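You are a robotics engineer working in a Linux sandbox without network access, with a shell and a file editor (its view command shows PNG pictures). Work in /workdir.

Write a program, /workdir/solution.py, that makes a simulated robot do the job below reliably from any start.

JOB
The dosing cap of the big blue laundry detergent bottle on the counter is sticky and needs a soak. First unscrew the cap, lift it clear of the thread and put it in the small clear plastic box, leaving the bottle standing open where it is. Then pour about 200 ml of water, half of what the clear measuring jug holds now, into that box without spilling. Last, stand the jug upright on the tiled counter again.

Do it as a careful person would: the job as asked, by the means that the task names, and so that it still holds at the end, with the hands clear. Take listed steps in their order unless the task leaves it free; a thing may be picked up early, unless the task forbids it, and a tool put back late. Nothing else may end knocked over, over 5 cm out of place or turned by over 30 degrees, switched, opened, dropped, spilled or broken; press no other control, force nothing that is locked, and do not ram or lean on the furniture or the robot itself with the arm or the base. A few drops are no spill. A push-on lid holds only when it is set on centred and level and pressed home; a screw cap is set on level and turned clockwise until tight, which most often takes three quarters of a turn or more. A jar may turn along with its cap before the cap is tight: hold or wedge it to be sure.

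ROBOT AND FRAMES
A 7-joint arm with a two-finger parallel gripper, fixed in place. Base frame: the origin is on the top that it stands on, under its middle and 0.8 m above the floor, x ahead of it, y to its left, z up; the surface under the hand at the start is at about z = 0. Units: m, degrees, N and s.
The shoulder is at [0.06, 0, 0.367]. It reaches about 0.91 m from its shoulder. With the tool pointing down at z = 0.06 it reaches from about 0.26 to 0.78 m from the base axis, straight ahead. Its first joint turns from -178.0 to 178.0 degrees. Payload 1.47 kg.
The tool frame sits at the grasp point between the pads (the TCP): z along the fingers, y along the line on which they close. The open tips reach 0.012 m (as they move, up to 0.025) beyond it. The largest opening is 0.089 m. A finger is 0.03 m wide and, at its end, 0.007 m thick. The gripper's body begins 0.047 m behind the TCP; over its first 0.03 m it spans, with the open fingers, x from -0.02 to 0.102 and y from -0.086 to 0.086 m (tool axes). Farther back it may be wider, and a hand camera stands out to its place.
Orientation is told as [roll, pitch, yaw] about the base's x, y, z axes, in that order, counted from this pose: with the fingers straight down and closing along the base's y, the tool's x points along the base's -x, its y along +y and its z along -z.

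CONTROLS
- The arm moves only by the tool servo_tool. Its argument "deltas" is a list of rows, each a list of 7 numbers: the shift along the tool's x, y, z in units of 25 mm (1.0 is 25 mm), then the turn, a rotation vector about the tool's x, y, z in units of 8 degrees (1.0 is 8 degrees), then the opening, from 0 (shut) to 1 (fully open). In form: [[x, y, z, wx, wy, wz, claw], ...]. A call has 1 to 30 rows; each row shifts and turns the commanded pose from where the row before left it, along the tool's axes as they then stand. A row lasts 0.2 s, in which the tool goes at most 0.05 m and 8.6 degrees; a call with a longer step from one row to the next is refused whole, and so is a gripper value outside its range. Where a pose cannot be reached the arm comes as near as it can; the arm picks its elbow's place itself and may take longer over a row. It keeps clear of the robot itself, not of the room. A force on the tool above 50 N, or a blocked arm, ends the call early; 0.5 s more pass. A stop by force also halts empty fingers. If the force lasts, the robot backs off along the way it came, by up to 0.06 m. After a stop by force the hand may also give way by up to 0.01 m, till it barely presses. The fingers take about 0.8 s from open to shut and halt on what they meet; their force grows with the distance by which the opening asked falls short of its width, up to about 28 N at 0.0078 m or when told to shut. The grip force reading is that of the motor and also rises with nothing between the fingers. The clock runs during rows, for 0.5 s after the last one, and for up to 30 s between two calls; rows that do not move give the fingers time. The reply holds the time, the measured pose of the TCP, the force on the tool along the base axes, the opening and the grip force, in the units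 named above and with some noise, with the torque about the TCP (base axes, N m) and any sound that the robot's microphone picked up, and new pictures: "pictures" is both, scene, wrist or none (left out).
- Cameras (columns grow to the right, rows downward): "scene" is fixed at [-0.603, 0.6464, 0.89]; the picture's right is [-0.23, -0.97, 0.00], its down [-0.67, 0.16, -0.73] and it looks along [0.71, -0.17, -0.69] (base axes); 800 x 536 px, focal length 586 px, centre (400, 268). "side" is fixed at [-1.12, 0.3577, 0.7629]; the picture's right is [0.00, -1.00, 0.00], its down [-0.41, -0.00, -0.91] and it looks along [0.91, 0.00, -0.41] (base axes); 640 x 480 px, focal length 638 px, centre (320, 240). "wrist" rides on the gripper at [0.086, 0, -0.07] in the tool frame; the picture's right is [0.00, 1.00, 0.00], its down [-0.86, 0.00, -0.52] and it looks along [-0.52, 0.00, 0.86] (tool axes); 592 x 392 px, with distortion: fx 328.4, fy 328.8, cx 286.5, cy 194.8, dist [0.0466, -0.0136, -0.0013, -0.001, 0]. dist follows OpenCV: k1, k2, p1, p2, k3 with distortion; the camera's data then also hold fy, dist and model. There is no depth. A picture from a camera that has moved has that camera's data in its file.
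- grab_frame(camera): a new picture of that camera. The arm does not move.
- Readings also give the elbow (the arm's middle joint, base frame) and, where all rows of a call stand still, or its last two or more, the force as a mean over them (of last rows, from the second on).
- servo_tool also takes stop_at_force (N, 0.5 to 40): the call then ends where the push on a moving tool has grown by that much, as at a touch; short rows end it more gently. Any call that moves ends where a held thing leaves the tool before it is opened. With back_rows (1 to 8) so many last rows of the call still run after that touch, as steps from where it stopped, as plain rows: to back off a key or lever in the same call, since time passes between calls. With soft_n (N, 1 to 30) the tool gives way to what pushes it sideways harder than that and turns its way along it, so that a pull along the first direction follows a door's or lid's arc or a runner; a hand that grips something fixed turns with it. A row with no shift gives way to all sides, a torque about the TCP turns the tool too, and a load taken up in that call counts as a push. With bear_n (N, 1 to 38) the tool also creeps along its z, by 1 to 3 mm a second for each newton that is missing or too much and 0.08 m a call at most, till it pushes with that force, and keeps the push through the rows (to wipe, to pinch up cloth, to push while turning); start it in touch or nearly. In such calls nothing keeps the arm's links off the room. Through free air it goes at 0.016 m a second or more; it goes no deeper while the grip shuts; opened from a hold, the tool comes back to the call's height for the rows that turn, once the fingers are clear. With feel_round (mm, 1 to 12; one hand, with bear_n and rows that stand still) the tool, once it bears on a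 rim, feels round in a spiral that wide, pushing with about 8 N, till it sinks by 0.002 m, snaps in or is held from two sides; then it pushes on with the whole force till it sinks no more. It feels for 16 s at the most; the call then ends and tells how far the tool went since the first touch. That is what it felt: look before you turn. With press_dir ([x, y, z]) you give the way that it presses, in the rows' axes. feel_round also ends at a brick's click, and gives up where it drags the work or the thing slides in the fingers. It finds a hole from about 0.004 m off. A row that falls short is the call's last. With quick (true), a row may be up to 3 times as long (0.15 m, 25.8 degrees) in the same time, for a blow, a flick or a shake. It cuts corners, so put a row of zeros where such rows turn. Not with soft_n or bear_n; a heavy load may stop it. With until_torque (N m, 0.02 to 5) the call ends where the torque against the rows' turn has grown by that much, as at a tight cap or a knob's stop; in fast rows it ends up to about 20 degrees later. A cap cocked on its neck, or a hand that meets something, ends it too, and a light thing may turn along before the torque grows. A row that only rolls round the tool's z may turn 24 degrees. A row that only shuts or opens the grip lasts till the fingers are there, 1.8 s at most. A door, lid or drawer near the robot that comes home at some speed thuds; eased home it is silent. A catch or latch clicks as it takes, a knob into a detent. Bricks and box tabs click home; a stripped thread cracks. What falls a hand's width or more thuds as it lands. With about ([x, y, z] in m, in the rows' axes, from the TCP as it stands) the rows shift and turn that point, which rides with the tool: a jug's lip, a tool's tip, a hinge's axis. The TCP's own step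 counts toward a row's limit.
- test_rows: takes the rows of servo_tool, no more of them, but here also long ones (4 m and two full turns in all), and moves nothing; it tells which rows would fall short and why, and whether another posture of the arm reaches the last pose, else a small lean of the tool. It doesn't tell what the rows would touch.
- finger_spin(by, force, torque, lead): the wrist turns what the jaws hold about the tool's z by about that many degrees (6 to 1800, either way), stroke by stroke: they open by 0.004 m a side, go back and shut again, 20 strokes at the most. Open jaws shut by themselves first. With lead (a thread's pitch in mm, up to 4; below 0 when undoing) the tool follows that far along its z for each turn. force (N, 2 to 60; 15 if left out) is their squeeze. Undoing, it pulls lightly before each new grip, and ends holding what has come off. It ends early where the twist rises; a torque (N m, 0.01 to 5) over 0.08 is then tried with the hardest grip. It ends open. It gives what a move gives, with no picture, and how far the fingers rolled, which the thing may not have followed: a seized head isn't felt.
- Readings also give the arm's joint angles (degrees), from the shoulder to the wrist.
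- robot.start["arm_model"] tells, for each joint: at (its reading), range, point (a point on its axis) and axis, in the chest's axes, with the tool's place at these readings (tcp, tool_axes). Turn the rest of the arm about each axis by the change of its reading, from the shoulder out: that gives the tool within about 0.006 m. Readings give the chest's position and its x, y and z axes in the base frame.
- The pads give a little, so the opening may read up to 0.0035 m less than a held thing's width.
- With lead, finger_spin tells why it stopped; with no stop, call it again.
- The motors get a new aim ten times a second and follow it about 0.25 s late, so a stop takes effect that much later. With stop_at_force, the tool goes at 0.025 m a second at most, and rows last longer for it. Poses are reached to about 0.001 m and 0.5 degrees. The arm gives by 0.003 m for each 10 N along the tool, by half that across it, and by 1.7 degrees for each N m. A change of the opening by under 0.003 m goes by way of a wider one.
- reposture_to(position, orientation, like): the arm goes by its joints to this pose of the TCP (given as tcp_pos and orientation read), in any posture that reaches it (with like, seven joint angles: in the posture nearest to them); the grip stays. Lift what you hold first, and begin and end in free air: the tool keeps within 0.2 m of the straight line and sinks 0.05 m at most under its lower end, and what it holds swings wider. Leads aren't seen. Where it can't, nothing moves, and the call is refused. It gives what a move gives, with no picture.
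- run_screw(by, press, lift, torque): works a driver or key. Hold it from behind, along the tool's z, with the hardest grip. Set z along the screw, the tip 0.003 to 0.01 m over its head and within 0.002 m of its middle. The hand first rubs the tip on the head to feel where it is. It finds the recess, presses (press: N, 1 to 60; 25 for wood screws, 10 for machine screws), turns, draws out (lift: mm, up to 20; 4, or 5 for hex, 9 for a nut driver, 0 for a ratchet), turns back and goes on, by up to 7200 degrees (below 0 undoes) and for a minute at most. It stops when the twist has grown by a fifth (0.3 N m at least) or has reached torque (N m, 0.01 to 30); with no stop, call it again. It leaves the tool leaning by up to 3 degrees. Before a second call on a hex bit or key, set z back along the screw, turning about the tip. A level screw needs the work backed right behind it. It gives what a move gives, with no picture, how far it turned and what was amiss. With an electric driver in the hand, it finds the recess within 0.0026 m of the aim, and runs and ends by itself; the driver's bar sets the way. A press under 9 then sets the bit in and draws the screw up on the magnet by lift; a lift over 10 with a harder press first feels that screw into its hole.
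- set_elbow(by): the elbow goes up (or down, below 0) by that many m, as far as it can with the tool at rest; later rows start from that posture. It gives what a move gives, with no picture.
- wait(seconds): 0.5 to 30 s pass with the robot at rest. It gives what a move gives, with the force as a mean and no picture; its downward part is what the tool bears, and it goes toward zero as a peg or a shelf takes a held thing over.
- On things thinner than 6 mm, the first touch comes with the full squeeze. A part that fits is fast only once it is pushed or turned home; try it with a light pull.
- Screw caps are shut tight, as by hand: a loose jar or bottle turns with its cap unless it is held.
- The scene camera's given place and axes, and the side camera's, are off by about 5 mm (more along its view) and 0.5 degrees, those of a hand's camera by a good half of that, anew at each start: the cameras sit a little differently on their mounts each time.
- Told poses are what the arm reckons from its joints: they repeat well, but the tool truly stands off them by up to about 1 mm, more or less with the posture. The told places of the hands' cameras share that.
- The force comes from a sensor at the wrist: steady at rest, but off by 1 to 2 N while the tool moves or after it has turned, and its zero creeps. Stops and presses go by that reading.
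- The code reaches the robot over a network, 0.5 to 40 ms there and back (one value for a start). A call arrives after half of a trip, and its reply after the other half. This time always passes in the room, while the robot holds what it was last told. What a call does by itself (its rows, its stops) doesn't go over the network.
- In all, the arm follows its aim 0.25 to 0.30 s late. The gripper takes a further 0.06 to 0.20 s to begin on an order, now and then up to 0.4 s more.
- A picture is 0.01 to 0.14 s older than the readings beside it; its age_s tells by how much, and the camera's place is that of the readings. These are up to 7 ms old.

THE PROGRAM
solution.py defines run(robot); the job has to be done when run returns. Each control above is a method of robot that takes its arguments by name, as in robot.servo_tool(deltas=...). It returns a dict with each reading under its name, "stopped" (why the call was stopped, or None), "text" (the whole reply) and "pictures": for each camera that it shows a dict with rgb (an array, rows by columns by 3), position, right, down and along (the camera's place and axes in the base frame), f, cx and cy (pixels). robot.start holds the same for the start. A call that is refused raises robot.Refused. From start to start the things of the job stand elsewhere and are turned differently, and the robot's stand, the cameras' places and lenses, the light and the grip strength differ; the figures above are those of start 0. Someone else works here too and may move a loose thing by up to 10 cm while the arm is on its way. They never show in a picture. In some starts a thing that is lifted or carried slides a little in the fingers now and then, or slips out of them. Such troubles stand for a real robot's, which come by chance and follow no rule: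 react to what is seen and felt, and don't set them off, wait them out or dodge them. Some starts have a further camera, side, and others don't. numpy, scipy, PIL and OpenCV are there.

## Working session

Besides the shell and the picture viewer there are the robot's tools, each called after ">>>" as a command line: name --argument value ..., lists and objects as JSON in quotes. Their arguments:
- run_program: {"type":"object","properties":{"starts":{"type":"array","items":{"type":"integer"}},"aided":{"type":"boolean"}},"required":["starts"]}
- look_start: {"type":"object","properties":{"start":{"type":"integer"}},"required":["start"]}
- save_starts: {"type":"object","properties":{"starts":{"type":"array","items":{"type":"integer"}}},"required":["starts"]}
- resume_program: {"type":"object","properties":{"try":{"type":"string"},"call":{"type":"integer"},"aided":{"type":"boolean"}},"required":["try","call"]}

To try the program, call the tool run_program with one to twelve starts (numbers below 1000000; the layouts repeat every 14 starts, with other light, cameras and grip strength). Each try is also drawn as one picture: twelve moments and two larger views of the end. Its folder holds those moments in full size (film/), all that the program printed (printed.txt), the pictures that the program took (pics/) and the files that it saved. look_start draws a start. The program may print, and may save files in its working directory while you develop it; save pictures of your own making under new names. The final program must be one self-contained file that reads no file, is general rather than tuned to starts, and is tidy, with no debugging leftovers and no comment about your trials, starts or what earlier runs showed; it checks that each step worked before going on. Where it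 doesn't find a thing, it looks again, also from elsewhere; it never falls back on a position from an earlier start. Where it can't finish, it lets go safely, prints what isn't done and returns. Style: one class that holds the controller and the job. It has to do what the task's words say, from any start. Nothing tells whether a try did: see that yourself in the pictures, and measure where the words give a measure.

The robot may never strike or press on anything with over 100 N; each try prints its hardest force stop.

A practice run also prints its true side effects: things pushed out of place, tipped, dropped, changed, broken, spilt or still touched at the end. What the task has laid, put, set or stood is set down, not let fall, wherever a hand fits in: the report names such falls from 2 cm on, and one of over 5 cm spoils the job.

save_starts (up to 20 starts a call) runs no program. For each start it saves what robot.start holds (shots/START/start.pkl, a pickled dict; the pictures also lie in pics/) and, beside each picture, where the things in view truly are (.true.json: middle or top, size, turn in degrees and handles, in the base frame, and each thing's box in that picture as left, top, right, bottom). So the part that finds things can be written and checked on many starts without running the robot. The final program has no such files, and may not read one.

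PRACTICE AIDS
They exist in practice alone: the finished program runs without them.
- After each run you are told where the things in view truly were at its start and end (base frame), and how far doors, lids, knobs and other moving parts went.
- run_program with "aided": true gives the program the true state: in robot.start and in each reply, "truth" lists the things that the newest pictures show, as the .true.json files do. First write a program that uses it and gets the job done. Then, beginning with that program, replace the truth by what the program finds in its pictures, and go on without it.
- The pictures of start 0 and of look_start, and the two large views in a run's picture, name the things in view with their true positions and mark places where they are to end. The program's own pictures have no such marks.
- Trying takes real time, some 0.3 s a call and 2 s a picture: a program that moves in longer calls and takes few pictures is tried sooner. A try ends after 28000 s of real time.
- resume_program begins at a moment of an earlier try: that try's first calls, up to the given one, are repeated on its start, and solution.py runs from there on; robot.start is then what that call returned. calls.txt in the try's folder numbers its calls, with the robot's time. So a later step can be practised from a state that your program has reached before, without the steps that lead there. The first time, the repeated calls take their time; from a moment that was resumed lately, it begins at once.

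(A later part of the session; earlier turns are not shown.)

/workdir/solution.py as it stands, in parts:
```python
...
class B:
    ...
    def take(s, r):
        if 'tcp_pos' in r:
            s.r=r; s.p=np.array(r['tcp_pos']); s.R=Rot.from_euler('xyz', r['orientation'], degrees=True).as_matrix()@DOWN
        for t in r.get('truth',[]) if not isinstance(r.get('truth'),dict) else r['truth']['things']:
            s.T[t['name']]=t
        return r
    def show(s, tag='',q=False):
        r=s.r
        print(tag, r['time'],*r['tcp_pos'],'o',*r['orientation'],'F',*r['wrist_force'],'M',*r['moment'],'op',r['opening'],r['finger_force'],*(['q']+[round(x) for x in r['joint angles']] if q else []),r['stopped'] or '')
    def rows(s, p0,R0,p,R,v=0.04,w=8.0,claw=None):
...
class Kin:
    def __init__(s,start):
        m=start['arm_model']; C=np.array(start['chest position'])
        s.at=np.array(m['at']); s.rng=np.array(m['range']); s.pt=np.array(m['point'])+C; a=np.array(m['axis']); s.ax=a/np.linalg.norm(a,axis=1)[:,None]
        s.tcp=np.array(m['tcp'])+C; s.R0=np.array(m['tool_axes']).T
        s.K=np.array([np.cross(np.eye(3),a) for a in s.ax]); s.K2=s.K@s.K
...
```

View /workdir/pics/m1.png

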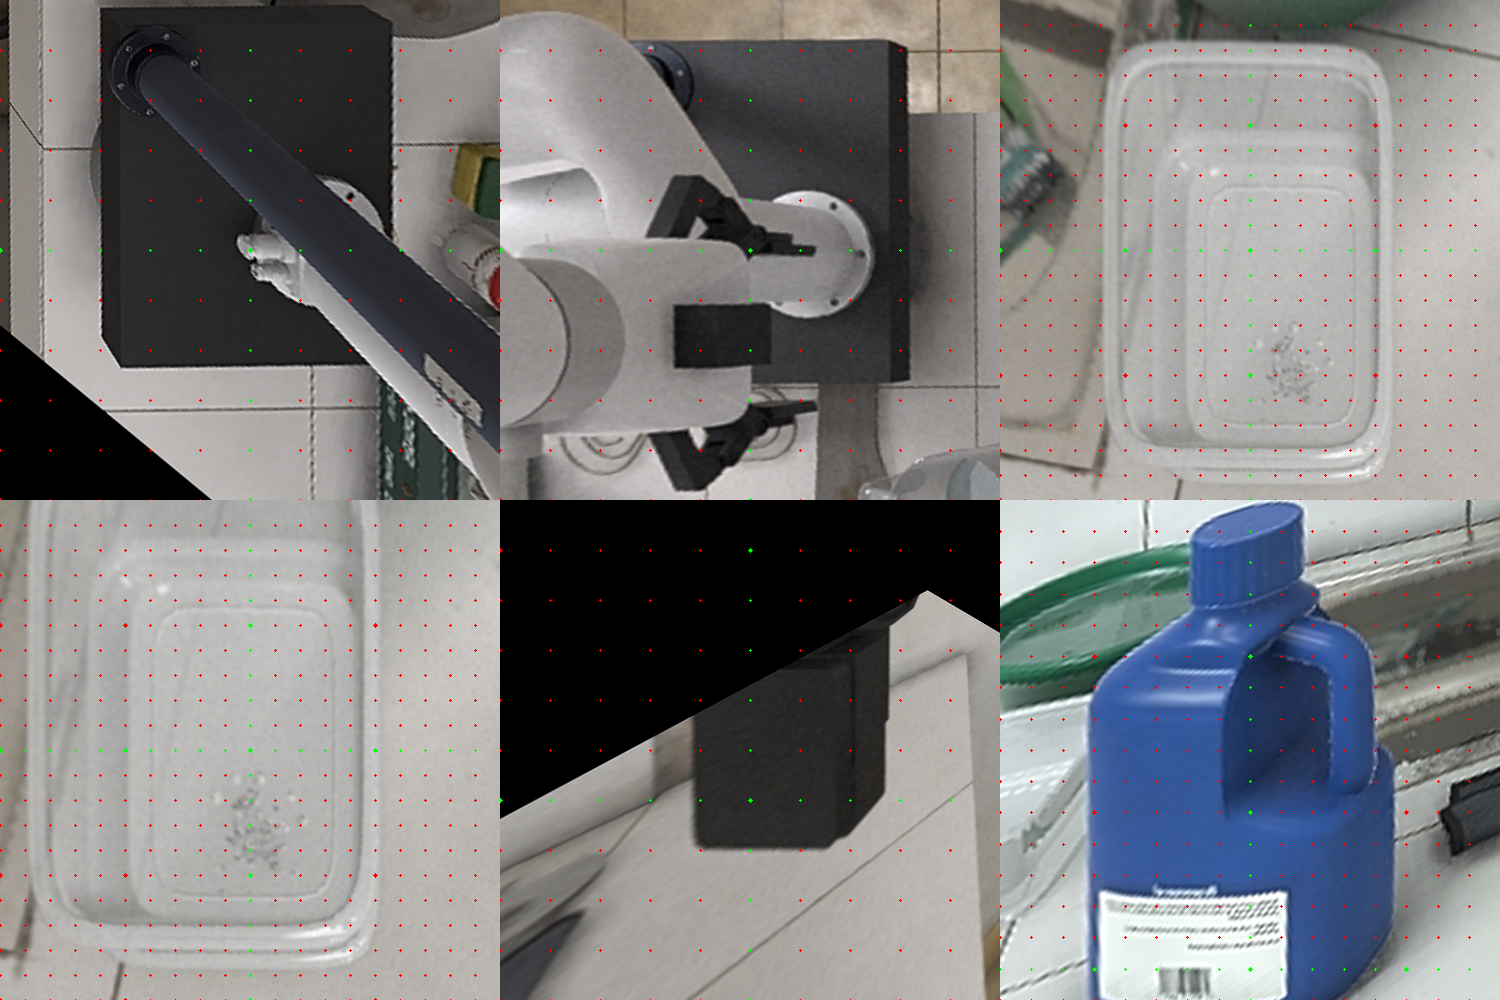

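```bash
mkdir -p /workdir/src && cd /workdir/src && cat > a_head.py <<'EOF'
"""Unscrew the detergent cap, put it in the clear box and pour half of the jug's water over it."""

import itertools

import cv2
import numpy as np
from scipy import ndimage, optimize
from scipy.spatial.transform import Rotation

# Lengths are in m and angles in degrees. A pose is a 4 x 4 matrix in the base frame; the place
# of a thing that stands on the counter is (x, y, yaw).
DOWN = np.diag([-1.0, 1.0, -1.0, 1.0])
FULL_OPENING = 0.089
TRAVEL_HEIGHT = 0.40

CAP_RADIUS = 0.029
CAP_HEIGHT = 0.040
CAP_TOP = 0.287
CAP_GRIP_DEPTH = 0.012
THREAD_PITCH = 0.006

BOX_HALF = (0.055, 0.082)
BOX_RIM = 0.056
BOX_FLOOR = 0.006

# The jug's frame sits under its axis, with x towards the handle and the spout on the other side.
JUG_HEIGHT = 0.145
JUG_FOOT_RADIUS = 0.050
JUG_RIM_RADIUS = 0.060
JUG_WALL = 0.0022
JUG_FLOOR = 0.003
JUG_LIP = np.array([-0.073, 0.0, JUG_HEIGHT])
PINCH_HEIGHT = 0.123
PINCH_OPENING = 0.034
WATER_ML = 400.0
POUR_ML = 200.0

# An upright block is (x, y, yaw, half length, half width, corner radius, top).
STAND_BLOCKS = [
    (0.005, 0.047, 0.0, 0.137, 0.175, 0.0, 0.102),
    (0.06, 0.0, 0.0, 0.064, 0.064, 0.064, 0.45),
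    (-0.095, 0.175, 0.0, 0.035, 0.035, 0.035, 1.0),
]
# Balls (x, y, z, radius) that cover the wrist, the gripper's body and its camera, in tool axes.
HAND_BALLS = np.array([
    (0, 0, -0.25, 0.055), (0, 0, -0.19, 0.048), (0, 0, -0.14, 0.048),
    (0, 0.028, -0.085, 0.04), (0, -0.028, -0.085, 0.04), (-0.04, 0, -0.095, 0.025),
    (0.086, 0, -0.072, 0.027), (0.055, 0, -0.115, 0.02),
])


def shift(x=0.0, y=0.0, z=0.0):
    pose = np.eye(4)
    pose[:3, 3] = x, y, z
    return pose


def turn(axis, degrees):
    i, j = {"x": (1, 2), "y": (2, 0), "z": (0, 1)}[axis]
    pose = np.eye(4)
    pose[i, i] = pose[j, j] = np.cos(np.radians(degrees))
    pose[j, i] = np.sin(np.radians(degrees))
    pose[i, j] = -pose[j, i]
    return pose


def standing(place, z=0.0):
    return shift(place[0], place[1], z) @ turn("z", place[2])


def transform(pose, points):
    return np.asarray(points) @ pose[:3, :3].T + pose[:3, 3]


def wrap(degrees):
    return (degrees + 180.0) % 360.0 - 180.0


def bearing(vector):
    return np.degrees(np.arctan2(vector[..., 1], vector[..., 0]))


def gap(a, b):
    """Distance and angle between two poses."""
    angle = Rotation.from_matrix(a[:3, :3].T @ b[:3, :3]).magnitude()
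    return np.linalg.norm(a[:3, 3] - b[:3, 3]), np.degrees(angle)


def blend(a, b, share):
    """The pose that lies a share of the straight way from a to b."""
    twist = Rotation.from_matrix(a[:3, :3].T @ b[:3, :3]).as_rotvec()
    pose = a + share * (b - a)
    pose[:3, :3] = a[:3, :3] @ Rotation.from_rotvec(share * twist).as_matrix()
    return pose


def resample(poses, step, spin, ease=False):
    """Poses along a path, without its first one, at most step and spin apart."""
    lengths = [max(d / step, a / spin, 1e-6) for d, a in map(gap, poses[:-1], poses[1:])]
    marks = np.r_[0.0, np.cumsum(lengths)]
    count = int(np.ceil(marks[-1])) + (2 if ease else 0)
    speed = np.ones(count)
    if ease:
        speed = np.minimum(np.minimum(np.arange(1, count + 1), np.arange(count, 0, -1)), 3)
    path = []
    for mark in np.cumsum(speed) / speed.sum() * marks[-1]:
        k = min(np.searchsorted(marks, mark) - 1, len(lengths) - 1)
        path.append(blend(poses[k], poses[k + 1], (mark - marks[k]) / lengths[k]))
    return path


def block_distance(points, block):
    x, y, yaw, half_x, half_y, corner, top = block
    local = transform(np.linalg.inv(standing((x, y, yaw))), points)
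    out = np.abs(local[..., :2]) - (half_x - corner, half_y - corner)
    side = np.linalg.norm(np.maximum(out, 0), axis=-1) + np.minimum(out.max(-1), 0) - corner
    over = local[..., 2] - top
    return np.where((side > 0) & (over > 0), np.hypot(side, over), np.maximum(side, over))


def hull_distance(points, corners):
    """How far points lie outside the convex hull of some corners, seen from above."""
    hull = cv2.convexHull(np.float32(corners))[:, 0].astype(float)
    distance, inside = np.inf, len(hull) > 2
    for a, b in zip(hull, np.roll(hull, -1, 0)):
        edge, offset = b - a, points[..., :2] - a
        along = np.clip(offset @ edge / max(edge @ edge, 1e-9), 0, 1)
        distance = np.minimum(distance, np.linalg.norm(offset - along[..., None] * edge, axis=-1))
        inside = inside & (edge[0] * offset[..., 1] - edge[1] * offset[..., 0] >= 0)
    return np.where(inside, 0.0, distance)


def jug_radius(z):
    return JUG_FOOT_RADIUS + (JUG_RIM_RADIUS - JUG_FOOT_RADIUS) * z / JUG_HEIGHT


def jug_balls():
    """Small balls over the jug's wall, spout and handle."""
    wall = [(jug_radius(z) * np.cos(a), jug_radius(z) * np.sin(a), z, 0.002)
            for z in np.linspace(0, JUG_HEIGHT, 3) for a in np.radians(range(0, 360, 30))]
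    front = [(-jug_radius(z), 0, z, 0.002) for z in (0.025, 0.05, 0.095, 0.12)]
    handle = [(0.094, 0, z, 0.012) for z in (0.035, 0.08, 0.13)]
    return np.array(wall + front + handle + [(*JUG_LIP, 0.002)])


def water_kept(tilt):
    """The ml that stay in the jug when it is tilted towards its spout."""
    z = np.linspace(JUG_FLOOR, JUG_HEIGHT, 300)
    radius = jug_radius(z) - JUG_WALL
    shore = -JUG_LIP[0] - JUG_WALL - (JUG_HEIGHT - z) / np.tan(np.radians(tilt))
    c = np.clip(shore / radius, -1, 1)
    return 1e6 * np.mean(radius ** 2 * (np.arccos(c) - c * np.sqrt(1 - c * c))) * (z[-1] - z[0])


def tilt_keeping(ml):
    return optimize.brentq(lambda tilt: water_kept(tilt) - ml, 20, 85)


def water_level(ml):
    """The height of the water's surface in the upright jug."""
    z = np.linspace(JUG_FLOOR, JUG_HEIGHT, 300)
    volume = np.cumsum(np.pi * (jug_radius(z) - JUG_WALL) ** 2) * (z[1] - z[0]) * 1e6
    return np.interp(ml, volume - volume[0], z)


EOF
cat > c_class.py <<'EOF'
class CapSoaker:
    """The arm's controller and the job."""

    def __init__(self, robot):
        self.robot = robot
        self.reading = robot.start
        self.aim = self.tool
        self.claw = float(np.clip(robot.start["opening"] / FULL_OPENING, 0, 1))
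        model, chest = robot.start["arm_model"], np.array(robot.start["chest position"])
        self.model_joints = np.array(model["at"])
        self.model_points = np.array(model["point"]) + chest
        self.model_axes = np.array(model["axis"]) / np.linalg.norm(model["axis"], axis=1)[:, None]
        self.model_tool = shift(*(model["tcp"] + chest))
        self.model_tool[:3, :3] = Rotation.from_matrix(np.array(model["tool_axes"]).T).as_matrix()
        self.limits = np.array(model["range"])
        self.shoulder = self.model_points[1]
        self.places = {}
        self.held = None
        self.undone = ["unscrew the cap", "put the cap in the box", "pour the water",
                       "stand the jug on the counter"]

    # ---- Readings and moves ----

    @property
    def tool(self):
        pose = shift(*self.reading["tcp_pos"])
        angles = self.reading["orientation"]
        pose[:3, :3] = Rotation.from_euler("xyz", angles, degrees=True).as_matrix()
        return pose @ DOWN

    @property
    def joints(self):
        return np.array(self.reading["joint angles"])

    def rows(self, start, poses):
        rows = []
        for before, after in zip([start, *poses], poses):
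            step = np.linalg.inv(before) @ after
            twist = Rotation.from_matrix(step[:3, :3]).as_rotvec(degrees=True)
            rows.append([*map(float, step[:3, 3] / 0.025), *map(float, twist / 8), self.claw])
        return rows

    def follow(self, poses, step=0.04, spin=8.0, **options):
        """Send the tool through some poses; tells whether it got to the last one."""
        path = resample([self.aim, *poses], step, spin, ease=not options)
        for first in range(0, len(path), 30):
            part = path[first:first + 30]
            self.reading = self.robot.servo_tool(deltas=self.rows(self.aim, part), **options)
            distance, angle = gap(self.tool, part[-1])
            self.aim = part[-1] if distance < 0.002 and angle < 1.2 else self.tool
            if self.reading["stopped"] or distance > 0.012 or angle > 5:
                self.aim = self.tool
                return False
        return True

    def move(self, poses, step=0.04, spin=8.0):
        if not self.follow(poses, step, spin):
            raise RuntimeError(f"a move ended early ({self.reading['stopped'] or 'out of reach'})")

    def grip(self, width):
        self.claw = float(np.clip(width / FULL_OPENING, 0, 1))
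        self.reading = self.robot.servo_tool(deltas=[[0, 0, 0, 0, 0, 0, self.claw]])
        return self.reading["opening"]

    def load(self, seconds=1.0):
        """The downward force on the resting tool."""
        self.reading = self.robot.wait(seconds=seconds)
        return -self.reading.get("mean force", self.reading["wrist_force"])[2]

    def reposture(self, joints):
        """Go by the joints to another posture, in free air."""
        start = self.joints
        count = int(np.abs(joints - start)[:4].max() // 50) + 1
        for posture in np.linspace(start, joints, count + 1)[1:]:
            pose = self.forward(posture[None])[0][0]
            angles = Rotation.from_matrix((pose @ DOWN)[:3, :3]).as_euler("xyz", degrees=True)
            self.reading = self.robot.reposture_to(
                position=pose[:3, 3].tolist(), orientation=angles.tolist(), like=posture.tolist())
            self.aim = self.tool
            if self.reading["stopped"]:
                raise RuntimeError(f"a move ended early ({self.reading['stopped']})")

    def overhead(self, pose):
        """A pose at travel height above this one, drawn towards the arm if out of its reach."""
        high = shift(z=max(TRAVEL_HEIGHT - pose[2, 3], 0)) @ pose
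        inward = self.shoulder[:2] - pose[:2, 3]
        options = np.array([shift(*(inward * d / np.linalg.norm(inward))) @ high
                            for d in np.arange(0, 0.2, 0.015)])
        joints, solved = self.inverse(options)
        best = np.argmax(solved & (self.strain(joints) < 1))
        return options[best], joints[best]

    def rise(self):
        if self.tool[2, 3] < TRAVEL_HEIGHT - 0.01:
            self.move([self.overhead(self.tool)[0]])

    def travel(self, pose):
        """Bring the empty hand to a pose: straight if that way is free, else from above."""
        way = np.array(resample([self.tool, pose], 0.03, 8))
        joints, solved = self.sweep(way[None], self.joints[None])
        same_posture = np.abs(joints[0, -1] - self.inverse(pose[None])[0][0]).max() < 20
        free = self.clearance(self.arm_balls(joints[0]), self.blocks()).min() > 0.015
        if not (solved.all() and same_posture and free and abs(self.joints[2]) < 25
                and self.strain(joints[0]).max() < 1 and gap(self.tool, pose)[0] < 0.25):
            self.rise()
            self.reposture(self.overhead(pose)[1])
        self.move([pose])

    # ---- The arm's kinematics and its room to move ----

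    def forward(self, joints):
        """Tool poses, joint points and joint axes for rows of joint angles."""
        angles = np.radians(joints - self.model_joints)[:, :, None, None]
        rotation, offset = np.tile(np.eye(3), (len(joints), 1, 1)), 0.0
        points, axes = [], []
        for k, (point, axis) in enumerate(zip(self.model_points, self.model_axes)):
            points.append(rotation @ point + offset)
            axes.append(rotation @ axis)
            skew = np.cross(np.eye(3), axis)
            rotation = rotation @ (np.eye(3) + np.sin(angles[:, k]) * skew
                                   + (1 - np.cos(angles[:, k])) * (skew @ skew))
            offset = points[-1] - rotation @ point
        moved = np.tile(np.eye(4), (len(joints), 1, 1))
        moved[:, :3, :3], moved[:, :3, 3] = rotation, offset
        return moved @ self.model_tool, np.stack(points, 1), np.stack(axes, 1)

    def inverse(self, poses, seeds=None):
        """Elbow-up joint angles for tool poses, and which of them reach their pose."""
        rounds = 8
        if seeds is None:
            rounds = 30
            seeds = np.tile([0.0, 0.0, 0.0, 105.0, 0.0, 75.0, 0.0], (len(poses), 1))
            seeds[:, 0] = bearing(poses[:, :3, 3] - 0.25 * poses[:, :3, 2] - self.shoulder)
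            seeds[:, 6] = wrap(seeds[:, 0] - 90 - bearing(poses[:, :3, 1]))
        joints = seeds.astype(float)
        joints[:, 2] = 0.0
        free = [0, 1, 3, 4, 5, 6]
        todo = np.arange(len(poses))
        for _ in range(rounds):
            tool, points, axes = self.forward(joints[todo])
            twist = Rotation.from_matrix(poses[todo, :3, :3] @ tool[:, :3, :3].transpose(0, 2, 1))
            error = np.hstack([poses[todo, :3, 3] - tool[:, :3, 3], 0.3 * twist.as_rotvec()])
            slope = np.concatenate([np.cross(axes, tool[:, None, :3, 3] - points), 0.3 * axes], 2)
            off = np.linalg.norm(error, axis=1) > 5e-4
            todo, error, slope = todo[off], error[off], slope[off][:, free]
            if not len(todo):
                break
            normal = slope @ slope.transpose(0, 2, 1) + 1e-4 * np.eye(6)
            step = np.degrees(np.linalg.solve(normal, slope @ error[..., None])[..., 0])
            step /= np.maximum(np.abs(step).max(1, keepdims=True) / 20, 1)
            joints[np.ix_(todo, free)] += step
        return joints, ~np.isin(np.arange(len(poses)), todo)

    def sweep(self, paths, seeds=None):
        """Joint angles along equally long paths of tool poses, and where they reach."""
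        steps = []
        for k in range(paths.shape[1]):
            steps.append(self.inverse(paths[:, k], seeds))
            seeds = steps[-1][0]
        return np.stack([s[0] for s in steps], 1), np.stack([s[1] for s in steps], 1)

    def strain(self, joints):
        """0 for an easy posture, rising to 1 near a joint's end or a stretched elbow."""
        low, high = self.limits[:, 0] + 10, self.limits[:, 1] - 10
        low[3], high[3] = 40, self.limits[3, 1] - 3
        return np.maximum(1 - np.minimum(joints - low, high - joints) / 40, 0).max(-1)

    def arm_balls(self, joints, opening=FULL_OPENING, held=None):
        """Centres and radii of balls that cover the forearm, the hand and what it holds."""
        tool, points, axes = self.forward(joints.reshape(-1, 7))
        fingers = [(0, side * (opening / 2 + out), z, radius) for side in (-1, 1)
                   for out, z, radius in ((0.022, -0.045, 0.022), (0.0, 0.005, 0.016))]
        balls = np.vstack([HAND_BALLS, fingers] + ([] if held is None else [held]))
        hand = balls[:, :3] @ tool[:, :3, :3].transpose(0, 2, 1) + tool[:, None, :3, 3]
        forearm = np.stack([points[:, 5] - back * axes[:, 4] + side * axes[:, 5]
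                            for back in (0, 0.09, 0.18) for side in (-0.04, 0.04)], 1)
        centres = np.concatenate([hand, forearm], 1)
        return centres.reshape(*joints.shape[:-1], -1, 3), np.r_[balls[:, 3], [0.055] * 6]

    def blocks(self, *left_out):
        """The stand and the things of the job as upright blocks."""
        shapes = {
            "bottle": [(0, 0.083, 0.046, 0.03, 0.225), (0, 0.032, 0.032, 0.032, CAP_TOP)],
            "box": [(0, *BOX_HALF, 0.02, BOX_RIM + 0.002)],
            "jug": [(0, 0.06, 0.06, 0.06, JUG_HEIGHT), (0.014, 0.087, 0.012, 0.01, JUG_HEIGHT)],
        }
        blocks = list(STAND_BLOCKS)
        for name, place in self.places.items():
            for ahead, *size in [] if name in left_out else shapes[name]:
                blocks.append((*transform(standing(place), (ahead, 0, 0))[:2], place[2], *size))
        return blocks

    @staticmethod
    def clearance(balls, blocks):
        centres, radii = balls
        distances = [centres[..., 2]] + [block_distance(centres, block) for block in blocks]
        return (np.min(distances, 0) - radii).min(-1)

    def straying(self, balls):
        """How far the arm reaches past the work area, where taps, bottles and walls may be."""
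        centres, radii = balls
        corners = [self.shoulder[:2]] + [place[:2] for place in self.places.values()]
        leeway = np.interp(centres[..., 2] - radii, (0.2, 0.3, 0.45), (0.19, 0.24, 0.30))
        return (hull_distance(centres, corners) + radii - leeway).max(-1)

    def posture_cost(self, joints, solved, blocks, margin, opening=FULL_OPENING, held=None):
        """Low for easy postures with room around them; infinite for those that won't do."""
        balls = self.arm_balls(joints, opening, held)
        strain, room, stray = self.strain(joints), self.clearance(balls, blocks), self.straying(balls)
        cost = (2 * strain ** 2 + 2 * np.clip(1 - (room - margin) / 0.02, 0, 1) ** 2
                + 2 * np.maximum(1 + stray / 0.05, 0) ** 2)
        return np.where(solved & (strain < 1) & (room > margin) & (stray < 0.04), cost, np.inf)

EOF
cat > e_job.py <<'EOF'
    # ---- The cap ----

    def viewpoint(self, target, distance, swing=0):
        """A tool pose from which the hand's camera looks down at a point."""
        outward = bearing(np.asarray(target) - self.shoulder)
        poses, costs = [], []
        for side, lean in itertools.product(range(-120, 121, 20), range(-10, 71, 10)):
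            pose = turn("z", outward + 180 + side) @ turn("y", lean) @ DOWN
            eye = (0.086 - 0.39 * distance, 0, -0.07 + 0.92 * distance)
            poses.append(shift(*(target - transform(pose, eye))) @ pose)
            costs.append(((side - swing) / 90) ** 2 + ((lean - 20) / 25) ** 2)
        joints, solved = self.inverse(np.array(poses))
        costs = costs + self.posture_cost(joints, solved, self.blocks(), 0.03)
        return poses[np.argmin(costs)] if np.isfinite(costs.min()) else None

    def cap_grip(self, lean, swing):
        x, y, _ = self.places["bottle"]
        outward = bearing(np.array([x, y]) - self.shoulder[:2])
        return (standing((x, y, outward + 180 + swing), CAP_TOP - CAP_GRIP_DEPTH)
                @ turn("y", lean) @ DOWN)

    def plan_stroke(self):
        """The hand's lean and the swings round the cap's axis between which it can turn."""
        leans, swings = np.arange(0, 71, 10), np.arange(0, 106, 3)
        paths = np.array([[self.cap_grip(lean, way * swing) for swing in swings]
                          for lean in leans for way in (-1, 1)])
        fine = True
        for lift in (0.0, 0.045):
            joints, solved = self.sweep(shift(z=lift) @ paths)
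            fine &= np.isfinite(self.posture_cost(joints, solved, self.blocks("bottle"), 0.015))
        reach = (np.cumprod(fine, 1).sum(1).reshape(-1, 2) - 1) * 3
        best = np.argmax(np.minimum(reach.sum(1), 80) - 0.3 * leans)
        if reach[best].sum() < 12:
            raise RuntimeError("the cap is out of reach")
        return leans[best], -reach[best, 0], reach[best, 1]

    def twist(self, degrees, spin, **options):
        """Turn the tool about the upright line through its grasp point."""
        up = self.tool[2, :3]
        count = int(np.ceil(abs(degrees) / spin)) or 8
        row = [0, 0, 0, *map(float, up * degrees / count / 8), self.claw]
        self.reading = self.robot.servo_tool(deltas=[row] * count, **options)
        self.aim = self.tool

    def unscrew_cap(self):
        lean, first, last = self.plan_stroke()
        self.grip(FULL_OPENING)
        self.travel(self.cap_grip(lean, 0) @ shift(z=-0.12))
        self.check("bottle")
        lean, first, last = self.plan_stroke()
        self.log("stroke", lean, first, last)
        self.travel(self.cap_grip(lean, first) @ shift(z=-0.065))
        self.check("bottle")
        self.move([self.cap_grip(lean, first) @ shift(z=-0.065), self.cap_grip(lean, first)], 0.02)
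        self.check("bottle")
        self.grip(0)
        self.log("gripped")
        down = (-self.tool[2, :3]).tolist()
        self.twist(0, 1, bear_n=20, soft_n=1, press_dir=down)
        self.log("pressed")
        self.twist(6, 1, bear_n=20, soft_n=1, press_dir=down)
        self.log("6")
        self.twist(24, 3, bear_n=20, soft_n=1, press_dir=down)
        self.log("30")
        self.check("bottle")
        at, turned = first + 30, 30
        while turned < 900:
            up = self.tool[2, :3].tolist()
            z = self.tool[2, 3]
            by = min(last - at, 60)
            self.twist(by, 8, bear_n=2, soft_n=1, press_dir=up)
            at, turned = at + by, turned + by
            self.log("turned", turned)
            if self.tool[2, 3] - z > 0.005:
                break
            if at >= last:
                self.grip(0.075)
                self.aim = self.tool
                here = shift(*self.tool[:3, 3])
                self.move([here @ turn("z", -a) @ np.linalg.inv(here) @ self.tool
                           for a in np.linspace(0, last - first, 4)[1:]])
                self.grip(0)
                at = first
        self.held = "cap"
        self.check("bottle")
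        self.follow([shift(z=CAP_TOP - CAP_GRIP_DEPTH + 0.055 - self.tool[2, 3]) @ self.tool], stop_at_force=8)
        self.log("lifted")
        self.check("bottle")
        return lean

    def put_cap_in_box(self, lean):
        box = standing(self.places["box"])
        end = np.sign((box[:2, 3] - self.shoulder[:2]) @ box[:2, 1])
        spot = shift(0, 0.02 * end, BOX_FLOOR + CAP_HEIGHT - CAP_GRIP_DEPTH)
        poses = np.array([box @ spot @ turn("z", a + b) @ turn("y", lean) @ DOWN for a in (0, 180) for b in (0, -20, 20)])
        joints, solved = self.inverse(poses)
        cost = self.posture_cost(joints, solved, self.blocks("box"), 0.005, 0.07) + [0, .3, .3] * 2
        self.log("cap cost", cost.round(2))
        pose = poses[np.argmin(cost)]
        self.rise()
        self.reposture(self.overhead(pose)[1])
        self.log("over box")
        self.move([shift(z=0.13) @ pose])
        self.check("box")
        self.move([shift(z=0.065) @ pose])
        self.check("box")
        self.follow([shift(z=-0.01) @ pose], stop_at_force=3)
        self.log("set", pose[2, 3])
        self.check("box")
        self.grip(0.068)
        self.held = None
        self.move([shift(z=0.1) @ pose], 0.02)

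    # ---- The jug ----

    @staticmethod
    def pinch(around, facing, lean):
        """The tool's pose in the jug's frame for a grip on the wall under the rim."""
        taper = np.degrees(np.arctan2(JUG_RIM_RADIUS - JUG_FOOT_RADIUS, JUG_HEIGHT))
        return (turn("z", around) @ shift(jug_radius(PINCH_HEIGHT) - 0.002, 0, PINCH_HEIGHT)
                @ turn("y", taper) @ turn("z", 90 * facing) @ turn("y", lean) @ DOWN)

    def pouring(self, yaw, tilt):
        """The jug's pose with its lip over the free end of the box, as low as its foot allows."""
        x, y = self.pour_spot + 0.012 * turn("z", yaw)[:2, 0]
        height = np.interp(tilt, (0, 15, 30, 45, 54, 62), (0.255, 0.225, 0.18, 0.135, 0.117, 0.105))
        return standing((x, y, yaw), height) @ turn("y", -tilt) @ shift(*-JUG_LIP)

    def jug_routes(self, start, end, swing):
        """Ways for the upright jug between two poses, the lowest and straightest first."""
        across = np.cross((0, 0, 1), end[:3, 3] - start[:3, 3])
        across /= max(np.linalg.norm(across), 1e-6)
        for height, bow in itertools.product((0.11, 0.14, 0.33), (0, 0.08, -0.08, 0.16, -0.16)):
            lifts = [shift(z=(height - start[2, 3]) * s) @ start for s in np.linspace(0, 1, 5)]
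            level = []
            for share in np.linspace(0, 1, 21)[1:]:
                x, y, _ = (start[:3, 3] + share * (end[:3, 3] - start[:3, 3])
                           + bow * np.sin(np.pi * share) * across)
                level.append(standing((x, y, bearing(start[:3, 0]) + share * swing), height))
            drops = [blend(level[-1], end, s) for s in np.linspace(0, 1, 5)[1:]]
            yield 8 * (height - 0.11) + 3 * abs(bow), lifts + level + drops

    def plan_pour(self):
        """Plans (cost, pinch, route, yaw) for gripping, carrying and tilting the jug, best first."""
        jug = standing(self.places["jug"])
        choices = [(side * around, -side * forward, lean)
                   for side in (-1, 1) for around in (50, 70, 90, 105)
                   for forward, lean in ((1, 0), (1, 12), (1, 25), (-1, 0))]
        pinches = np.array([self.pinch(*choice) for choice in choices])
        approach = np.array([[jug @ p @ shift(z=-d) for d in (0.08, 0.04, 0)] for p in pinches])
        joints, solved = self.sweep(approach)
        blocks = self.blocks("jug")
        grip_costs = self.posture_cost(joints, solved, blocks, 0.008, PINCH_OPENING).max(1)
        grip_costs += [0.5 * ((abs(a) - 85) / 35) ** 2 + 0.5 * (a * f > 0) - 0.01 * l for a, f, l in choices]
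        yaws, tilts = np.arange(0, 360, 15), np.arange(0, 67, 6)
        pours = np.array([[self.pouring(yaw, tilt) for tilt in tilts] for yaw in yaws])
        side_costs = np.array([self.clutter(yaw) for yaw in yaws])
        pairs = []
        for k in np.flatnonzero(np.isfinite(grip_costs)):
            held = jug_balls()
            held[:, :3] = transform(np.linalg.inv(pinches[k]), held[:, :3])
            tilted, reached = self.sweep(pours @ pinches[k])
            costs = self.posture_cost(tilted, reached, blocks, 0.012, 0.0, held).max(1)
            costs += side_costs + np.maximum(np.abs(np.diff(tilted, axis=1)).max((1, 2)) / 6 - 1.5, 0)
            for n in np.flatnonzero(np.isfinite(costs)):
                change = tilted[n, 0] - joints[k, -1]
                rough = change[0] - change[6]
                swing = rough + wrap(yaws[n] - self.places["jug"][2] - rough)
                pairs.append((grip_costs[k] + costs[n] + abs(swing) / 200, k, n, swing, held))
        plans = []
        for cost, k, n, swing, held in sorted(pairs, key=lambda pair: pair[0])[:60]:
            if len(plans) >= 4 and cost > plans[0][0]:
                break
            detours, routes = zip(*self.jug_routes(jug, pours[n, 0], swing))
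            carried, reached = self.sweep(np.array(routes) @ pinches[k], joints[[k] * len(routes), -1])
            costs = detours + self.posture_cost(carried, reached, blocks, 0.008, 0.0, held)[:, 1:].max(1)
            if np.isfinite(costs.min()):
                plans.append((cost + costs.min(), pinches[k], routes[np.argmin(costs)], yaws[n], choices[k], swing, np.argmin(costs)))
                plans.sort(key=lambda plan: plan[0])
        return plans

    def pour_water(self):
        box = standing(self.places["box"])
        end = np.sign((box[:2, 3] - self.shoulder[:2]) @ box[:2, 1])
        self.pour_spot = transform(box, (0, -0.033 * end, 0))[:2]
        plans = self.plan_pour()
        self.log("plans", [(round(p[0], 2), p[3], p[4], round(p[5]), p[6]) for p in plans[:3]])
        _, pinch, route, yaw = plans[0][:4]
        self.grip(PINCH_OPENING)
        self.travel(route[0] @ pinch @ shift(z=-0.08))
        self.check("jug")
        grip = standing(self.places["jug"]) @ pinch
        way = [grip] + [p @ pinch for p in route[4::2]] + [self.pouring(yaw, t) @ pinch for t in range(6, 67, 6)]
        self.log(self.robot.test_rows(deltas=self.rows(self.aim, way)))
        self.move([grip @ shift(z=-0.07), grip], 0.015)
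        self.check("jug")
        empty = self.load()
        self.grip(0)
        self.log("pinched")
        self.check("jug")
        self.held = "jug"
        self.move([shift(z=0.02) @ grip], 0.005)
        self.log("weight", self.load() - empty)
        self.check("jug")
        self.move([p @ pinch for p in route[1:]], 0.02, 5)
        full = self.load()
        self.log("weight", full - empty)
        self.check("jug")
        self.move([self.pouring(yaw, t) @ pinch for t in range(2, 51, 2)], 0.02, 3)
        before = self.load(2)
        self.log("weight", before - empty)
        self.check("jug")
        for t in (54, 57, 60, 62, 63):
            self.move([self.pouring(yaw, t) @ pinch], 0.02, 0.4)
            self.log(t, "poured", before - self.load(2))
        self.check("jug")
        self.move([self.pouring(yaw, 50) @ pinch], 0.02, 3)
        self.log("poured", before - self.load(2))
        self.move([self.pouring(yaw, t) @ pinch for t in range(48, -1, -2)], 0.02, 3)
        self.log("poured", full - self.load(2))
        self.check("jug")
        self.move([p @ pinch for p in route[:0:-1]] + [shift(z=0.015) @ grip], 0.02, 5)
        self.follow([shift(z=-0.01) @ grip], stop_at_force=4)
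        self.log("down")
        self.grip(PINCH_OPENING)
        self.held = None
        self.move([grip @ shift(z=-0.08)], 0.02)

    def run(self):
        self.survey()
        for name, z, d in (("jug", 0.1, 0.3), ("box", 0.03, 0.33)):
            self.travel(self.viewpoint((*self.places[name][:2], z), d))
            self.check(name)
        lean = self.unscrew_cap()
        self.put_cap_in_box(lean)
        self.grip(FULL_OPENING)
        for name, z, d in (("box", 0.03, 0.33), ("jug", 0.1, 0.3)):
            self.travel(self.viewpoint((*self.places[name][:2], z), d))
            self.check(name)
        self.pour_water()
        self.rise()
        self.grip(FULL_OPENING)
        for name, z, d in (("jug", 0.1, 0.25), ("box", 0.03, 0.33)):
            self.travel(self.viewpoint((*self.places[name][:2], z), d))
            self.check(name)
        self.rise()


def run(robot):
    CapSoaker(robot).run()
EOF
cat > z_aided.py <<'EOF'


import pickle
class Aided(CapSoaker):
    n = 0
    def log(self, *a):
        r = self.reading
        print(*[round(float(x), 3) if isinstance(x, (float, np.floating)) else x for x in a], '|', r['time'], *r['tcp_pos'], 'o', *r['orientation'], 'F', *r['wrist_force'], 'M', *r['moment'], 'op', r['opening'], r['finger_force'], 'q', *[round(x) for x in r['joint angles']], r['stopped'] or '')
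    def true(self, r):
        T = {t['name']: t for t in r['truth']}; out = {}
        for n, k in (('bottle', 'laundry detergent'), ('box', 'clear plastic box'), ('jug', 'measuring jug')):
            if k in T:
                p = np.array([*T[k]['centre'][:2], T[k]['yaw']])
                if n == 'jug': p[:2] -= 0.0135 * turn('z', p[2])[:2, 0]
                out[n] = p
        return out, T
    def survey(self):
        self.places, _ = self.true(self.robot.start)
        self.box0 = self.places['box'].copy()
    def clutter(self, yaw):
        return np.inf if abs(wrap(yaw - self.box0[2] - 90)) < 45 else 0.0
    def check(self, name):
        r = self.robot.grab_frame(camera='wrist')
        P, T = self.true(r)
        self.n += 1
        pickle.dump(dict(pic=r['pictures']['wrist'], T=T, P=P, tool=self.tool, held=self.held, opening=self.reading['opening']), open(f'{self.n:02d}_{name}.pkl', 'wb'))
        if name in P and self.held != name:
            d = P[name] - self.places[name]
            if np.hypot(*d[:2]) > 0.003 or abs(wrap(d[2])) > 2: self.log('MOVED', name, d.round(3))
            self.places[name] = P[name]
        k = {'cap': 'lid', 'jug': 'measuring jug'}.get(self.held)
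        if k in T:
            print('   in hand', self.n, k, (1000 * transform(np.linalg.inv(self.tool), T[k]['centre'])).round(), T[k]['tilt'])
def run(robot):
    a = Aided(robot)
    try: a.run()
    except Exception:
        a.log('FAILED'); print(a.reading['text']); raise
EOF
cd .. && cat src/a_head.py src/c_class.py src/e_job.py src/z_aided.py > solution.py && cat > dev/plan_test.py <<'EOF'
import sys,pickle,json,time,types
sys.path.insert(0,'/workdir')
from solution import *
for i in map(int,sys.argv[1:]):
    s=pickle.load(open(f'/workdir/shots/{i}/start.pkl','rb'))
    s['truth']=[t for c in ['scene','wrist','side'] for t in json.load(open(f'/workdir/shots/{i}/pics/000_{c}.true.json'))['things']]
    a=Aided(types.SimpleNamespace(start=s)); a.survey()
    t=time.time()
    st=a.plan_stroke()
    box = standing(a.places["box"]); end = np.sign((box[:2, 3] - a.shoulder[:2]) @ box[:2, 1]); a.pour_spot = transform(box, (0, -0.033 * end, 0))[:2]
    v=[a.viewpoint((*a.places[n][:2],z),d) for n,z,d in (("jug", 0.1, 0.3), ("box", 0.03, 0.33))]
    pl=a.plan_pour()
    print(i,gap(a.forward(a.joints[None])[0][0],a.tool)[1].round(2),[int(x) for x in st],end,[x is not None for x in v],[(round(float(p[0]), 2), int(wrap(p[3]-a.box0[2]-78)), p[4], round(p[5]), int(p[6])) for p in pl[:2]],round(time.time()-t,1))
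EOF
python3 dev/plan_test.py $(seq 0 13)
```

```text
0 0.14 [20, -39, 39] 1.0 [True, True] [(0.54, -180, (90, -1, 25), -102, 0), (0.69, -180, (90, -1, 12), -102, 0)] 3.6
1 0.14 [0, -105, 105] 1.0 [True, True] [(0.24, 135, (-90, 1, 25), 15, 0), (0.31, 150, (-90, 1, 25), 30, 0)] 2.0
2 0.03 [60, -33, 33] 1.0 [True, True] [(0.69, -180, (90, -1, 25), -179, 0), (0.77, 165, (90, -1, 25), -194, 0)] 5.3
3 0.05 [0, -105, 105] 1.0 [True, True] [(0.05, -135, (90, -1, 25), 42, 0), (0.17, -150, (90, -1, 25), 27, 0)] 2.7
4 0.06 [0, -105, 105] 1.0 [True, True] [(2.63, -60, (-90, 1, 0), 12, 0), (2.82, 150, (105, -1, 12), -138, 0)] 2.6
5 0.1 [0, -105, 105] 1.0 [True, True] [(5.96, -60, (90, -1, 0), 192, 5), (6.25, -60, (105, 1, 0), 192, 5)] 3.0
6 0.13 [0, -105, 105] 1.0 [True, True] [(0.41, 90, (-90, 1, 25), 58, 0), (0.46, 75, (-90, 1, 25), 43, 0)] 5.1
7 0.03 [0, -105, 105] 1.0 [True, True] [(1.51, -75, (70, -1, 25), -64, 0), (1.53, -75, (90, -1, 12), -64, 0)] 2.3
8 0.11 [0, -105, 105] 1.0 [True, True] [(1.53, -105, (70, -1, 25), 80, 0), (1.73, -105, (70, -1, 12), 80, 0)] 2.8
9 0.05 [0, -105, 105] 1.0 [True, True] [(0.25, -120, (90, -1, 25), 42, 0), (0.39, -120, (90, -1, 12), 42, 0)] 3.2
10 0.14 [20, -60, 60] 1.0 [True, True] [(5.48, -165, (70, -1, 25), -216, 10), (5.49, -180, (70, -1, 25), -231, 10)] 10.1
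11 0.1 [0, -105, 105] 1.0 [True, True] [(0.53, -90, (105, -1, 25), 9, 0), (0.63, -75, (105, -1, 25), 24, 0)] 3.0
12 0.05 [0, -105, 105] 1.0 [True, True] [(0.77, -135, (70, -1, 12), -46, 0), (0.82, -150, (70, -1, 12), -61, 0)] 1.7
13 0.1 [0, -105, 105] 1.0 [True, True] [(2.0, -120, (-70, -1, 0), -9, 0), (2.41, -135, (-50, -1, 0), -24, 0)] 2.1
```

>>> run_program --starts '[2,9]' --aided true

```text
start 2: the program ran to its end; ended at 198 s after 114 calls; force stops 0; side effects: none; picture: runs/009_start2/film.png
truly, at the start (base frame, m): laundry detergent middle [0.008, 0.861, 0.142], turned 26.0 degrees; lid middle [0.008, 0.861, 0.267], turned 26.0 degrees; clear plastic box middle [0.347, 0.586, 0.03], turned -78.0 degrees; measuring jug middle [0.121, 0.406, 0.073], turned -1.0 degrees; tiled counter top [0.29, 0.25, 0.0], turned -90.0 degrees
truly, at the end (base frame, m): laundry detergent middle [-0.017, 0.872, 0.142], turned 68.0 degrees; lid middle [0.372, 0.604, 0.028], turned -70.0 degrees; clear plastic box middle [0.351, 0.585, 0.03], turned -79.0 degrees; measuring jug middle [0.114, 0.407, 0.073], turned -7.0 degrees; tiled counter top [0.29, 0.25, 0.0], turned -90.0 degrees; bottle cap middle [0.554, 0.376, 0.229], turned -140.0 degrees; bottle cap middle [0.642, 0.417, 0.319], turned -125.0 degrees; spray head middle [0.469, 0.883, 0.305], turned to 0.0 degrees (shut -25.0, open 30.0); clear lid middle [0.346, 0.591, 0.002], turned -78.0 degrees; shoe soap bottle middle [0.554, 0.376, 0.117], turned -140.0 degrees; tap gooseneck middle [0.567, 0.894, 0.404], turned to 0.0 degrees (shut -20.0, open 15.0); big water bottle middle [0.642, 0.417, 0.162], turned -125.0 degrees; green basin middle [0.551, 0.625, 0.04], turned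 -90.0 degrees
truly, parts that move: right insole heel turns from -75 (shut) to 75 (open) degrees: 0 at the start, 0 to 0 on the way, 0 at the end; spray head turns from -25 (shut) to 30 (open) degrees: 0 at the start, 0 to 0 on the way, 0 at the end; tap gooseneck turns from -20 (shut) to 15 (open) degrees: 0 at the start, 0 to 0 on the way, 0 at the end; right insole toe turns from -75 (shut) to 75 (open) degrees: -0 at the start, -0 to -0 on the way, -0 at the end; left insole heel turns from -75 (shut) to 75 (open) degrees: -2.6 at the start, -2.6 to -2.6 on the way, -2.6 at the end; tap spout turns from -70 (shut) to 70 (open) degrees: 0 at the start, 0 to 0 on the way, 0 at the end; tap lever turns from 0 (shut) to 90 (open) degrees: 0 at the start, 0 to 0 on the way, 0 at the end
lt': 0, 'foot_top_z': [0.221, 0.237]}, {'name': 'shoe soap bottle', 'centre': [0.554, 0.376, 0.117], 'size': [0.062, 0.062, 0.233], 'yaw': -140.0, 'tilt': 0, 'foot_top_z': [0.0, 0.233]}], 'pictures': {}} | 108.3 0.1427 0.4664 0.1953 o -4.4 24.6 -2.8 F 1.7 2.1 -3.6 M -0.31 0.45 0.11 op 0.0339 0.0 q 78 19 -8 115 29 61 -126 
pinched | 113.2 0.1085 0.4614 0.1239 o -4.1 24.6 -2.6 F 1.6 1.2 -3.6 M -0.14 0.41 0.12 op 0.0066 28.2 q 79 25 -4 120 34 50 -128 
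weight 5.61 | 116.5 0.1083 0.462 0.1431 o -4.3 24.8 -2.8 F 1.4 2.1 -9.4 M -0.01 0.44 0.1 op 0.0066 27.8 q 79 23 -4 120 32 52 -127 
   in hand 17 measuring jug [-33. -52.  44.] 1
weight -0.43 | 127.7 0.2331 0.5212 0.2337 o -4.2 24.9 178.5 F -0.9 -0.9 -3.2 M -0.22 0.03 0.05 op 0.0066 27.8 q 124 24 -48 117 -10 38 87 
   in hand 18 measuring jug [-34. -53.  49.] 3
weight 0.89 | 134.6 0.2422 0.5211 0.1671 o -2.8 -24.5 178.5 F -1.4 -1.0 -4.7 M -0.17 -0.51 -0.07 op 0.0066 27.4 q 80 35 -21 98 39 64 41 
   in hand 19 measuring jug [-34. -53.  49.] 47
54 poured -0.22 | 140.3 0.2449 0.5212 0.1627 o -2.6 -28.9 178.5 F -1.4 -1.0 -4.8 M -0.19 -0.51 -0.08 op 0.0066 28.1 q 76 38 -20 95 42 69 39 
57 poured -0.34 | 145.3 0.2478 0.5216 0.1616 o -2.3 -31.9 178.3 F -1.4 -1.0 -4.9 M -0.19 -0.51 -0.08 op 0.0066 27.9 q 74 40 -19 92 43 72 38 
60 poured -0.08 | 150.4 0.2499 0.5215 0.1601 o -2.4 -34.6 178.4 F -1.4 -1.0 -4.7 M -0.18 -0.5 -0.08 op 0.0066 27.9 q 72 41 -18 90 44 75 37 
62 poured 0.06 | 155.1 0.2522 0.5208 0.1589 o -2.3 -36.5 178.3 F -1.5 -1.1 -4.5 M -0.14 -0.48 -0.11 op 0.0066 27.7 q 70 42 -17 89 44 77 37 
63 poured 0.23 | 159.1 0.2525 0.5212 0.1597 o -2.1 -37.4 178.3 F -1.4 -0.7 -4.3 M -0.18 -0.44 -0.07 op 0.0066 27.9 q 70 43 -17 88 45 78 37 
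   in hand 20 measuring jug [-34. -53.  49.] 60
poured 0.71 | 163.6 0.242 0.5209 0.1662 o -2.7 -24.8 178.5 F -1.5 -1.0 -3.9 M -0.13 -0.48 -0.07 op 0.0066 27.9 q 81 36 -23 98 41 65 40 
poured 0.83 | 170.6 0.2322 0.5211 0.2322 o -4.2 25.2 178.4 F -1.1 -1.1 -2.4 M -0.12 0.01 0.07 op 0.0066 27.8 q 122 23 -47 117 -12 38 89 
   in hand 21 measuring jug [-33. -53.  48.] 3
down | 181.6 0.1086 0.4623 0.1282 o -4.5 24.6 -2.9 F 0.3 -0.1 -3.4 M 0.18 -0.1 0.01 op 0.0066 27.8 q 79 25 -4 120 33 50 -127 stopped in row 1: the force on the tool changed by as much as was asked; the commanded pose now lies on the row's line, as far along as the tool got
MOVED jug [-5.e-03  2.e-03 -4.e+00] | 191.0 0.1093 0.3902 0.26 o 0.2 10.1 -76.2 F -1.7 -1.8 3.8 M 0.17 -0.27 -0.05 op 0.0889 0.0 q 73 -16 8 148 10 39 -29

start 9: the program ran to its end; ended at 156 s after 91 calls; force stops 0; side effects: none; picture: runs/009_start9/film.png
truly, at the start (base frame, m): laundry detergent middle [0.379, 0.057, 0.142], turned 95.0 degrees; lid middle [0.379, 0.057, 0.267], turned 95.0 degrees; clear plastic box middle [0.313, 0.347, 0.03], turned 12.0 degrees; measuring jug middle [0.538, 0.245, 0.073], turned -72.0 degrees; tiled counter top [0.65, 0.29, 0.0], turned 0.0 degrees; spray head middle [0.017, 0.469, 0.305], turned to 0.0 degrees (shut -25.0, open 30.0); tap gooseneck middle [0.006, 0.566, 0.404], turned to 0.0 degrees (shut -20.0, open 15.0); bottle cap middle [0.483, 0.642, 0.319], turned -35.0 degrees; tap spout middle [-0.005, 0.66, 0.303], turned to 0.0 degrees (shut -70.0, open 70.0); bottle cap middle [0.524, 0.554, 0.229], turned -50.0 degrees; tap lever middle [0.027, 0.66, 0.212], turned to 0.0 degrees (shut 0.0, open 90.0)
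truly, at the end (base frame, m): laundry detergent middle [0.373, 0.056, 0.142], turned 104.0 degrees; lid middle [0.309, 0.367, 0.028], turned 52.0 degrees; clear plastic box middle [0.314, 0.348, 0.03], turned 12.0 degrees; measuring jug middle [0.54, 0.247, 0.073], turned -73.0 degrees; tiled counter top [0.65, 0.29, 0.0], turned 0.0 degrees; spray head middle [0.017, 0.469, 0.305], turned to 0.0 degrees (shut -25.0, open 30.0); bottle cap middle [0.524, 0.554, 0.229], turned -50.0 degrees; bottle cap middle [0.483, 0.642, 0.319], turned -35.0 degrees; tap gooseneck middle [0.006, 0.566, 0.404], turned to 0.0 degrees (shut -20.0, open 15.0); clear lid middle [0.309, 0.346, 0.002], turned 12.0 degrees; green basin middle [0.275, 0.551, 0.04], turned 0.0 degrees; shoe soap bottle middle [0.524, 0.554, 0.117], turned -50.0 degrees; big water bottle middle [0.483, 0.642, 0.162], turned -35.0 degrees
truly, parts that move: spray head turns from -25 (shut) to 30 (open) degrees: 0 at the start, 0 to 0 on the way, 0 at the end; tap gooseneck turns from -20 (shut) to 15 (open) degrees: 0 at the start, 0 to 0 on the way, 0 at the end; tap spout turns from -70 (shut) to 70 (open) degrees: 0 at the start, 0 to 0 on the way, 0 at the end; tap lever turns from 0 (shut) to 90 (open) degrees: 0 at the start, 0 to 0 on the way, 0 at the end; right insole heel turns from -75 (shut) to 75 (open) degrees: 0 at the start, 0 to 0 on the way, 0 at the end; right insole toe turns from -75 (shut) to 75 (open) degrees: -0 at the start, -0 to -0 on the way, -0 at the end
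 0.351, 0.017], [0.952, 0.439, 0.029]], 'top_z': 0.032}, {'name': 'horsehair brush', 'centre': [0.427, 0.564, 0.019], 'size': [0.118, 0.034, 0.038], 'yaw': -47.0, 'tilt': 0, 'foot_top_z': [0.0, 0.038]}], 'pictures': {}} | 80.0 0.6029 0.2457 0.197 o -4.2 24.8 -73.9 F -0.2 -0.1 0.3 M -0.02 -0.07 0.0 op 0.0336 0.0 q 22 36 -7 90 33 63 -109 
pinched | 85.2 0.5877 0.2756 0.124 o -4.0 24.8 -73.9 F -0.4 -0.1 0.3 M 0.09 -0.22 0.02 op 0.0068 28.2 q 23 42 -4 93 35 53 -110 
MOVED jug [ 0.     0.003 -2.   ] | 85.2 0.5877 0.2756 0.124 o -4.0 24.8 -73.9 F -0.4 -0.1 0.3 M 0.09 -0.22 0.02 op 0.0068 28.2 q 23 42 -4 93 35 53 -110 
weight 5.82 | 88.5 0.5879 0.276 0.1438 o -4.4 24.3 -74.0 F -0.1 -0.2 -5.4 M 0.1 -0.34 0.0 op 0.0068 28.3 q 24 40 -4 93 34 56 -108 
   in hand 17 measuring jug [-34. -53.  45.] 1
weight 5.84 | 93.8 0.4228 0.3223 0.2333 o -4.7 24.8 -32.0 F 0.0 -0.2 -5.6 M 0.26 -0.18 0.01 op 0.0068 28.6 q 32 20 1 107 21 70 -126 
   in hand 18 measuring jug [-34. -52.  44.] 1
weight 5.87 | 100.7 0.4154 0.3267 0.1664 o -3.1 -25.1 -31.5 F -0.6 -0.4 -5.4 M 0.45 -0.01 0.06 op 0.0068 27.8 q 57 18 -6 125 -35 43 -69 
   in hand 19 measuring jug [-34. -52.  45.] 50
54 poured -0.22 | 106.2 0.4132 0.3276 0.1633 o -3.0 -29.1 -31.7 F -0.7 -0.4 -5.8 M 0.43 -0.04 0.06 op 0.0068 27.9 q 62 19 -9 125 -39 44 -64 
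57 poured 0.13 | 111.3 0.4106 0.3291 0.1611 o -2.8 -32.4 -31.9 F -0.7 -0.2 -5.1 M 0.39 0.0 0.06 op 0.0068 27.6 q 64 20 -9 124 -43 46 -59 
60 poured 0.71 | 116.4 0.4089 0.3307 0.1599 o -2.5 -35.1 -32.0 F -0.5 -0.5 -4.7 M 0.4 0.0 0.07 op 0.0072 27.7 q 65 21 -10 124 -46 47 -56 
62 poured 1.07 | 121.1 0.4067 0.3316 0.1586 o -2.7 -37.0 -31.9 F -0.7 -0.3 -4.2 M 0.34 -0.01 0.06 op 0.0072 27.8 q 66 22 -10 124 -47 49 -54 
63 poured 1.47 | 125.2 0.4063 0.3323 0.1591 o -2.8 -38.0 -31.8 F -0.7 -0.3 -4.0 M 0.31 -0.01 0.07 op 0.0072 27.4 q 67 22 -10 123 -48 50 -53 
   in hand 20 measuring jug [-34. -53.  44.] 63
poured 1.37 | 129.7 0.4156 0.326 0.1667 o -2.9 -25.3 -31.8 F -0.5 -0.3 -4.0 M 0.32 -0.04 0.04 op 0.0072 28.1 q 58 18 -8 125 -35 43 -69 
poured 1.61 | 136.6 0.4238 0.3224 0.2324 o -4.8 24.7 -32.1 F -0.1 -0.2 -3.8 M 0.18 -0.17 0.0 op 0.0068 27.4 q 31 20 2 107 20 70 -126 
   in hand 21 measuring jug [-34. -52.  45.] 1
down | 141.9 0.5887 0.2754 0.124 o -4.5 24.5 -73.8 F 0.0 -0.4 -2.7 M 0.08 -0.1 0.03 op 0.0072 27.4 q 24 42 -5 92 35 54 -110 stopped in row 1: the force on the tool changed by as much as was asked; the commanded pose now lies on the row's line, as far along as the tool got
```

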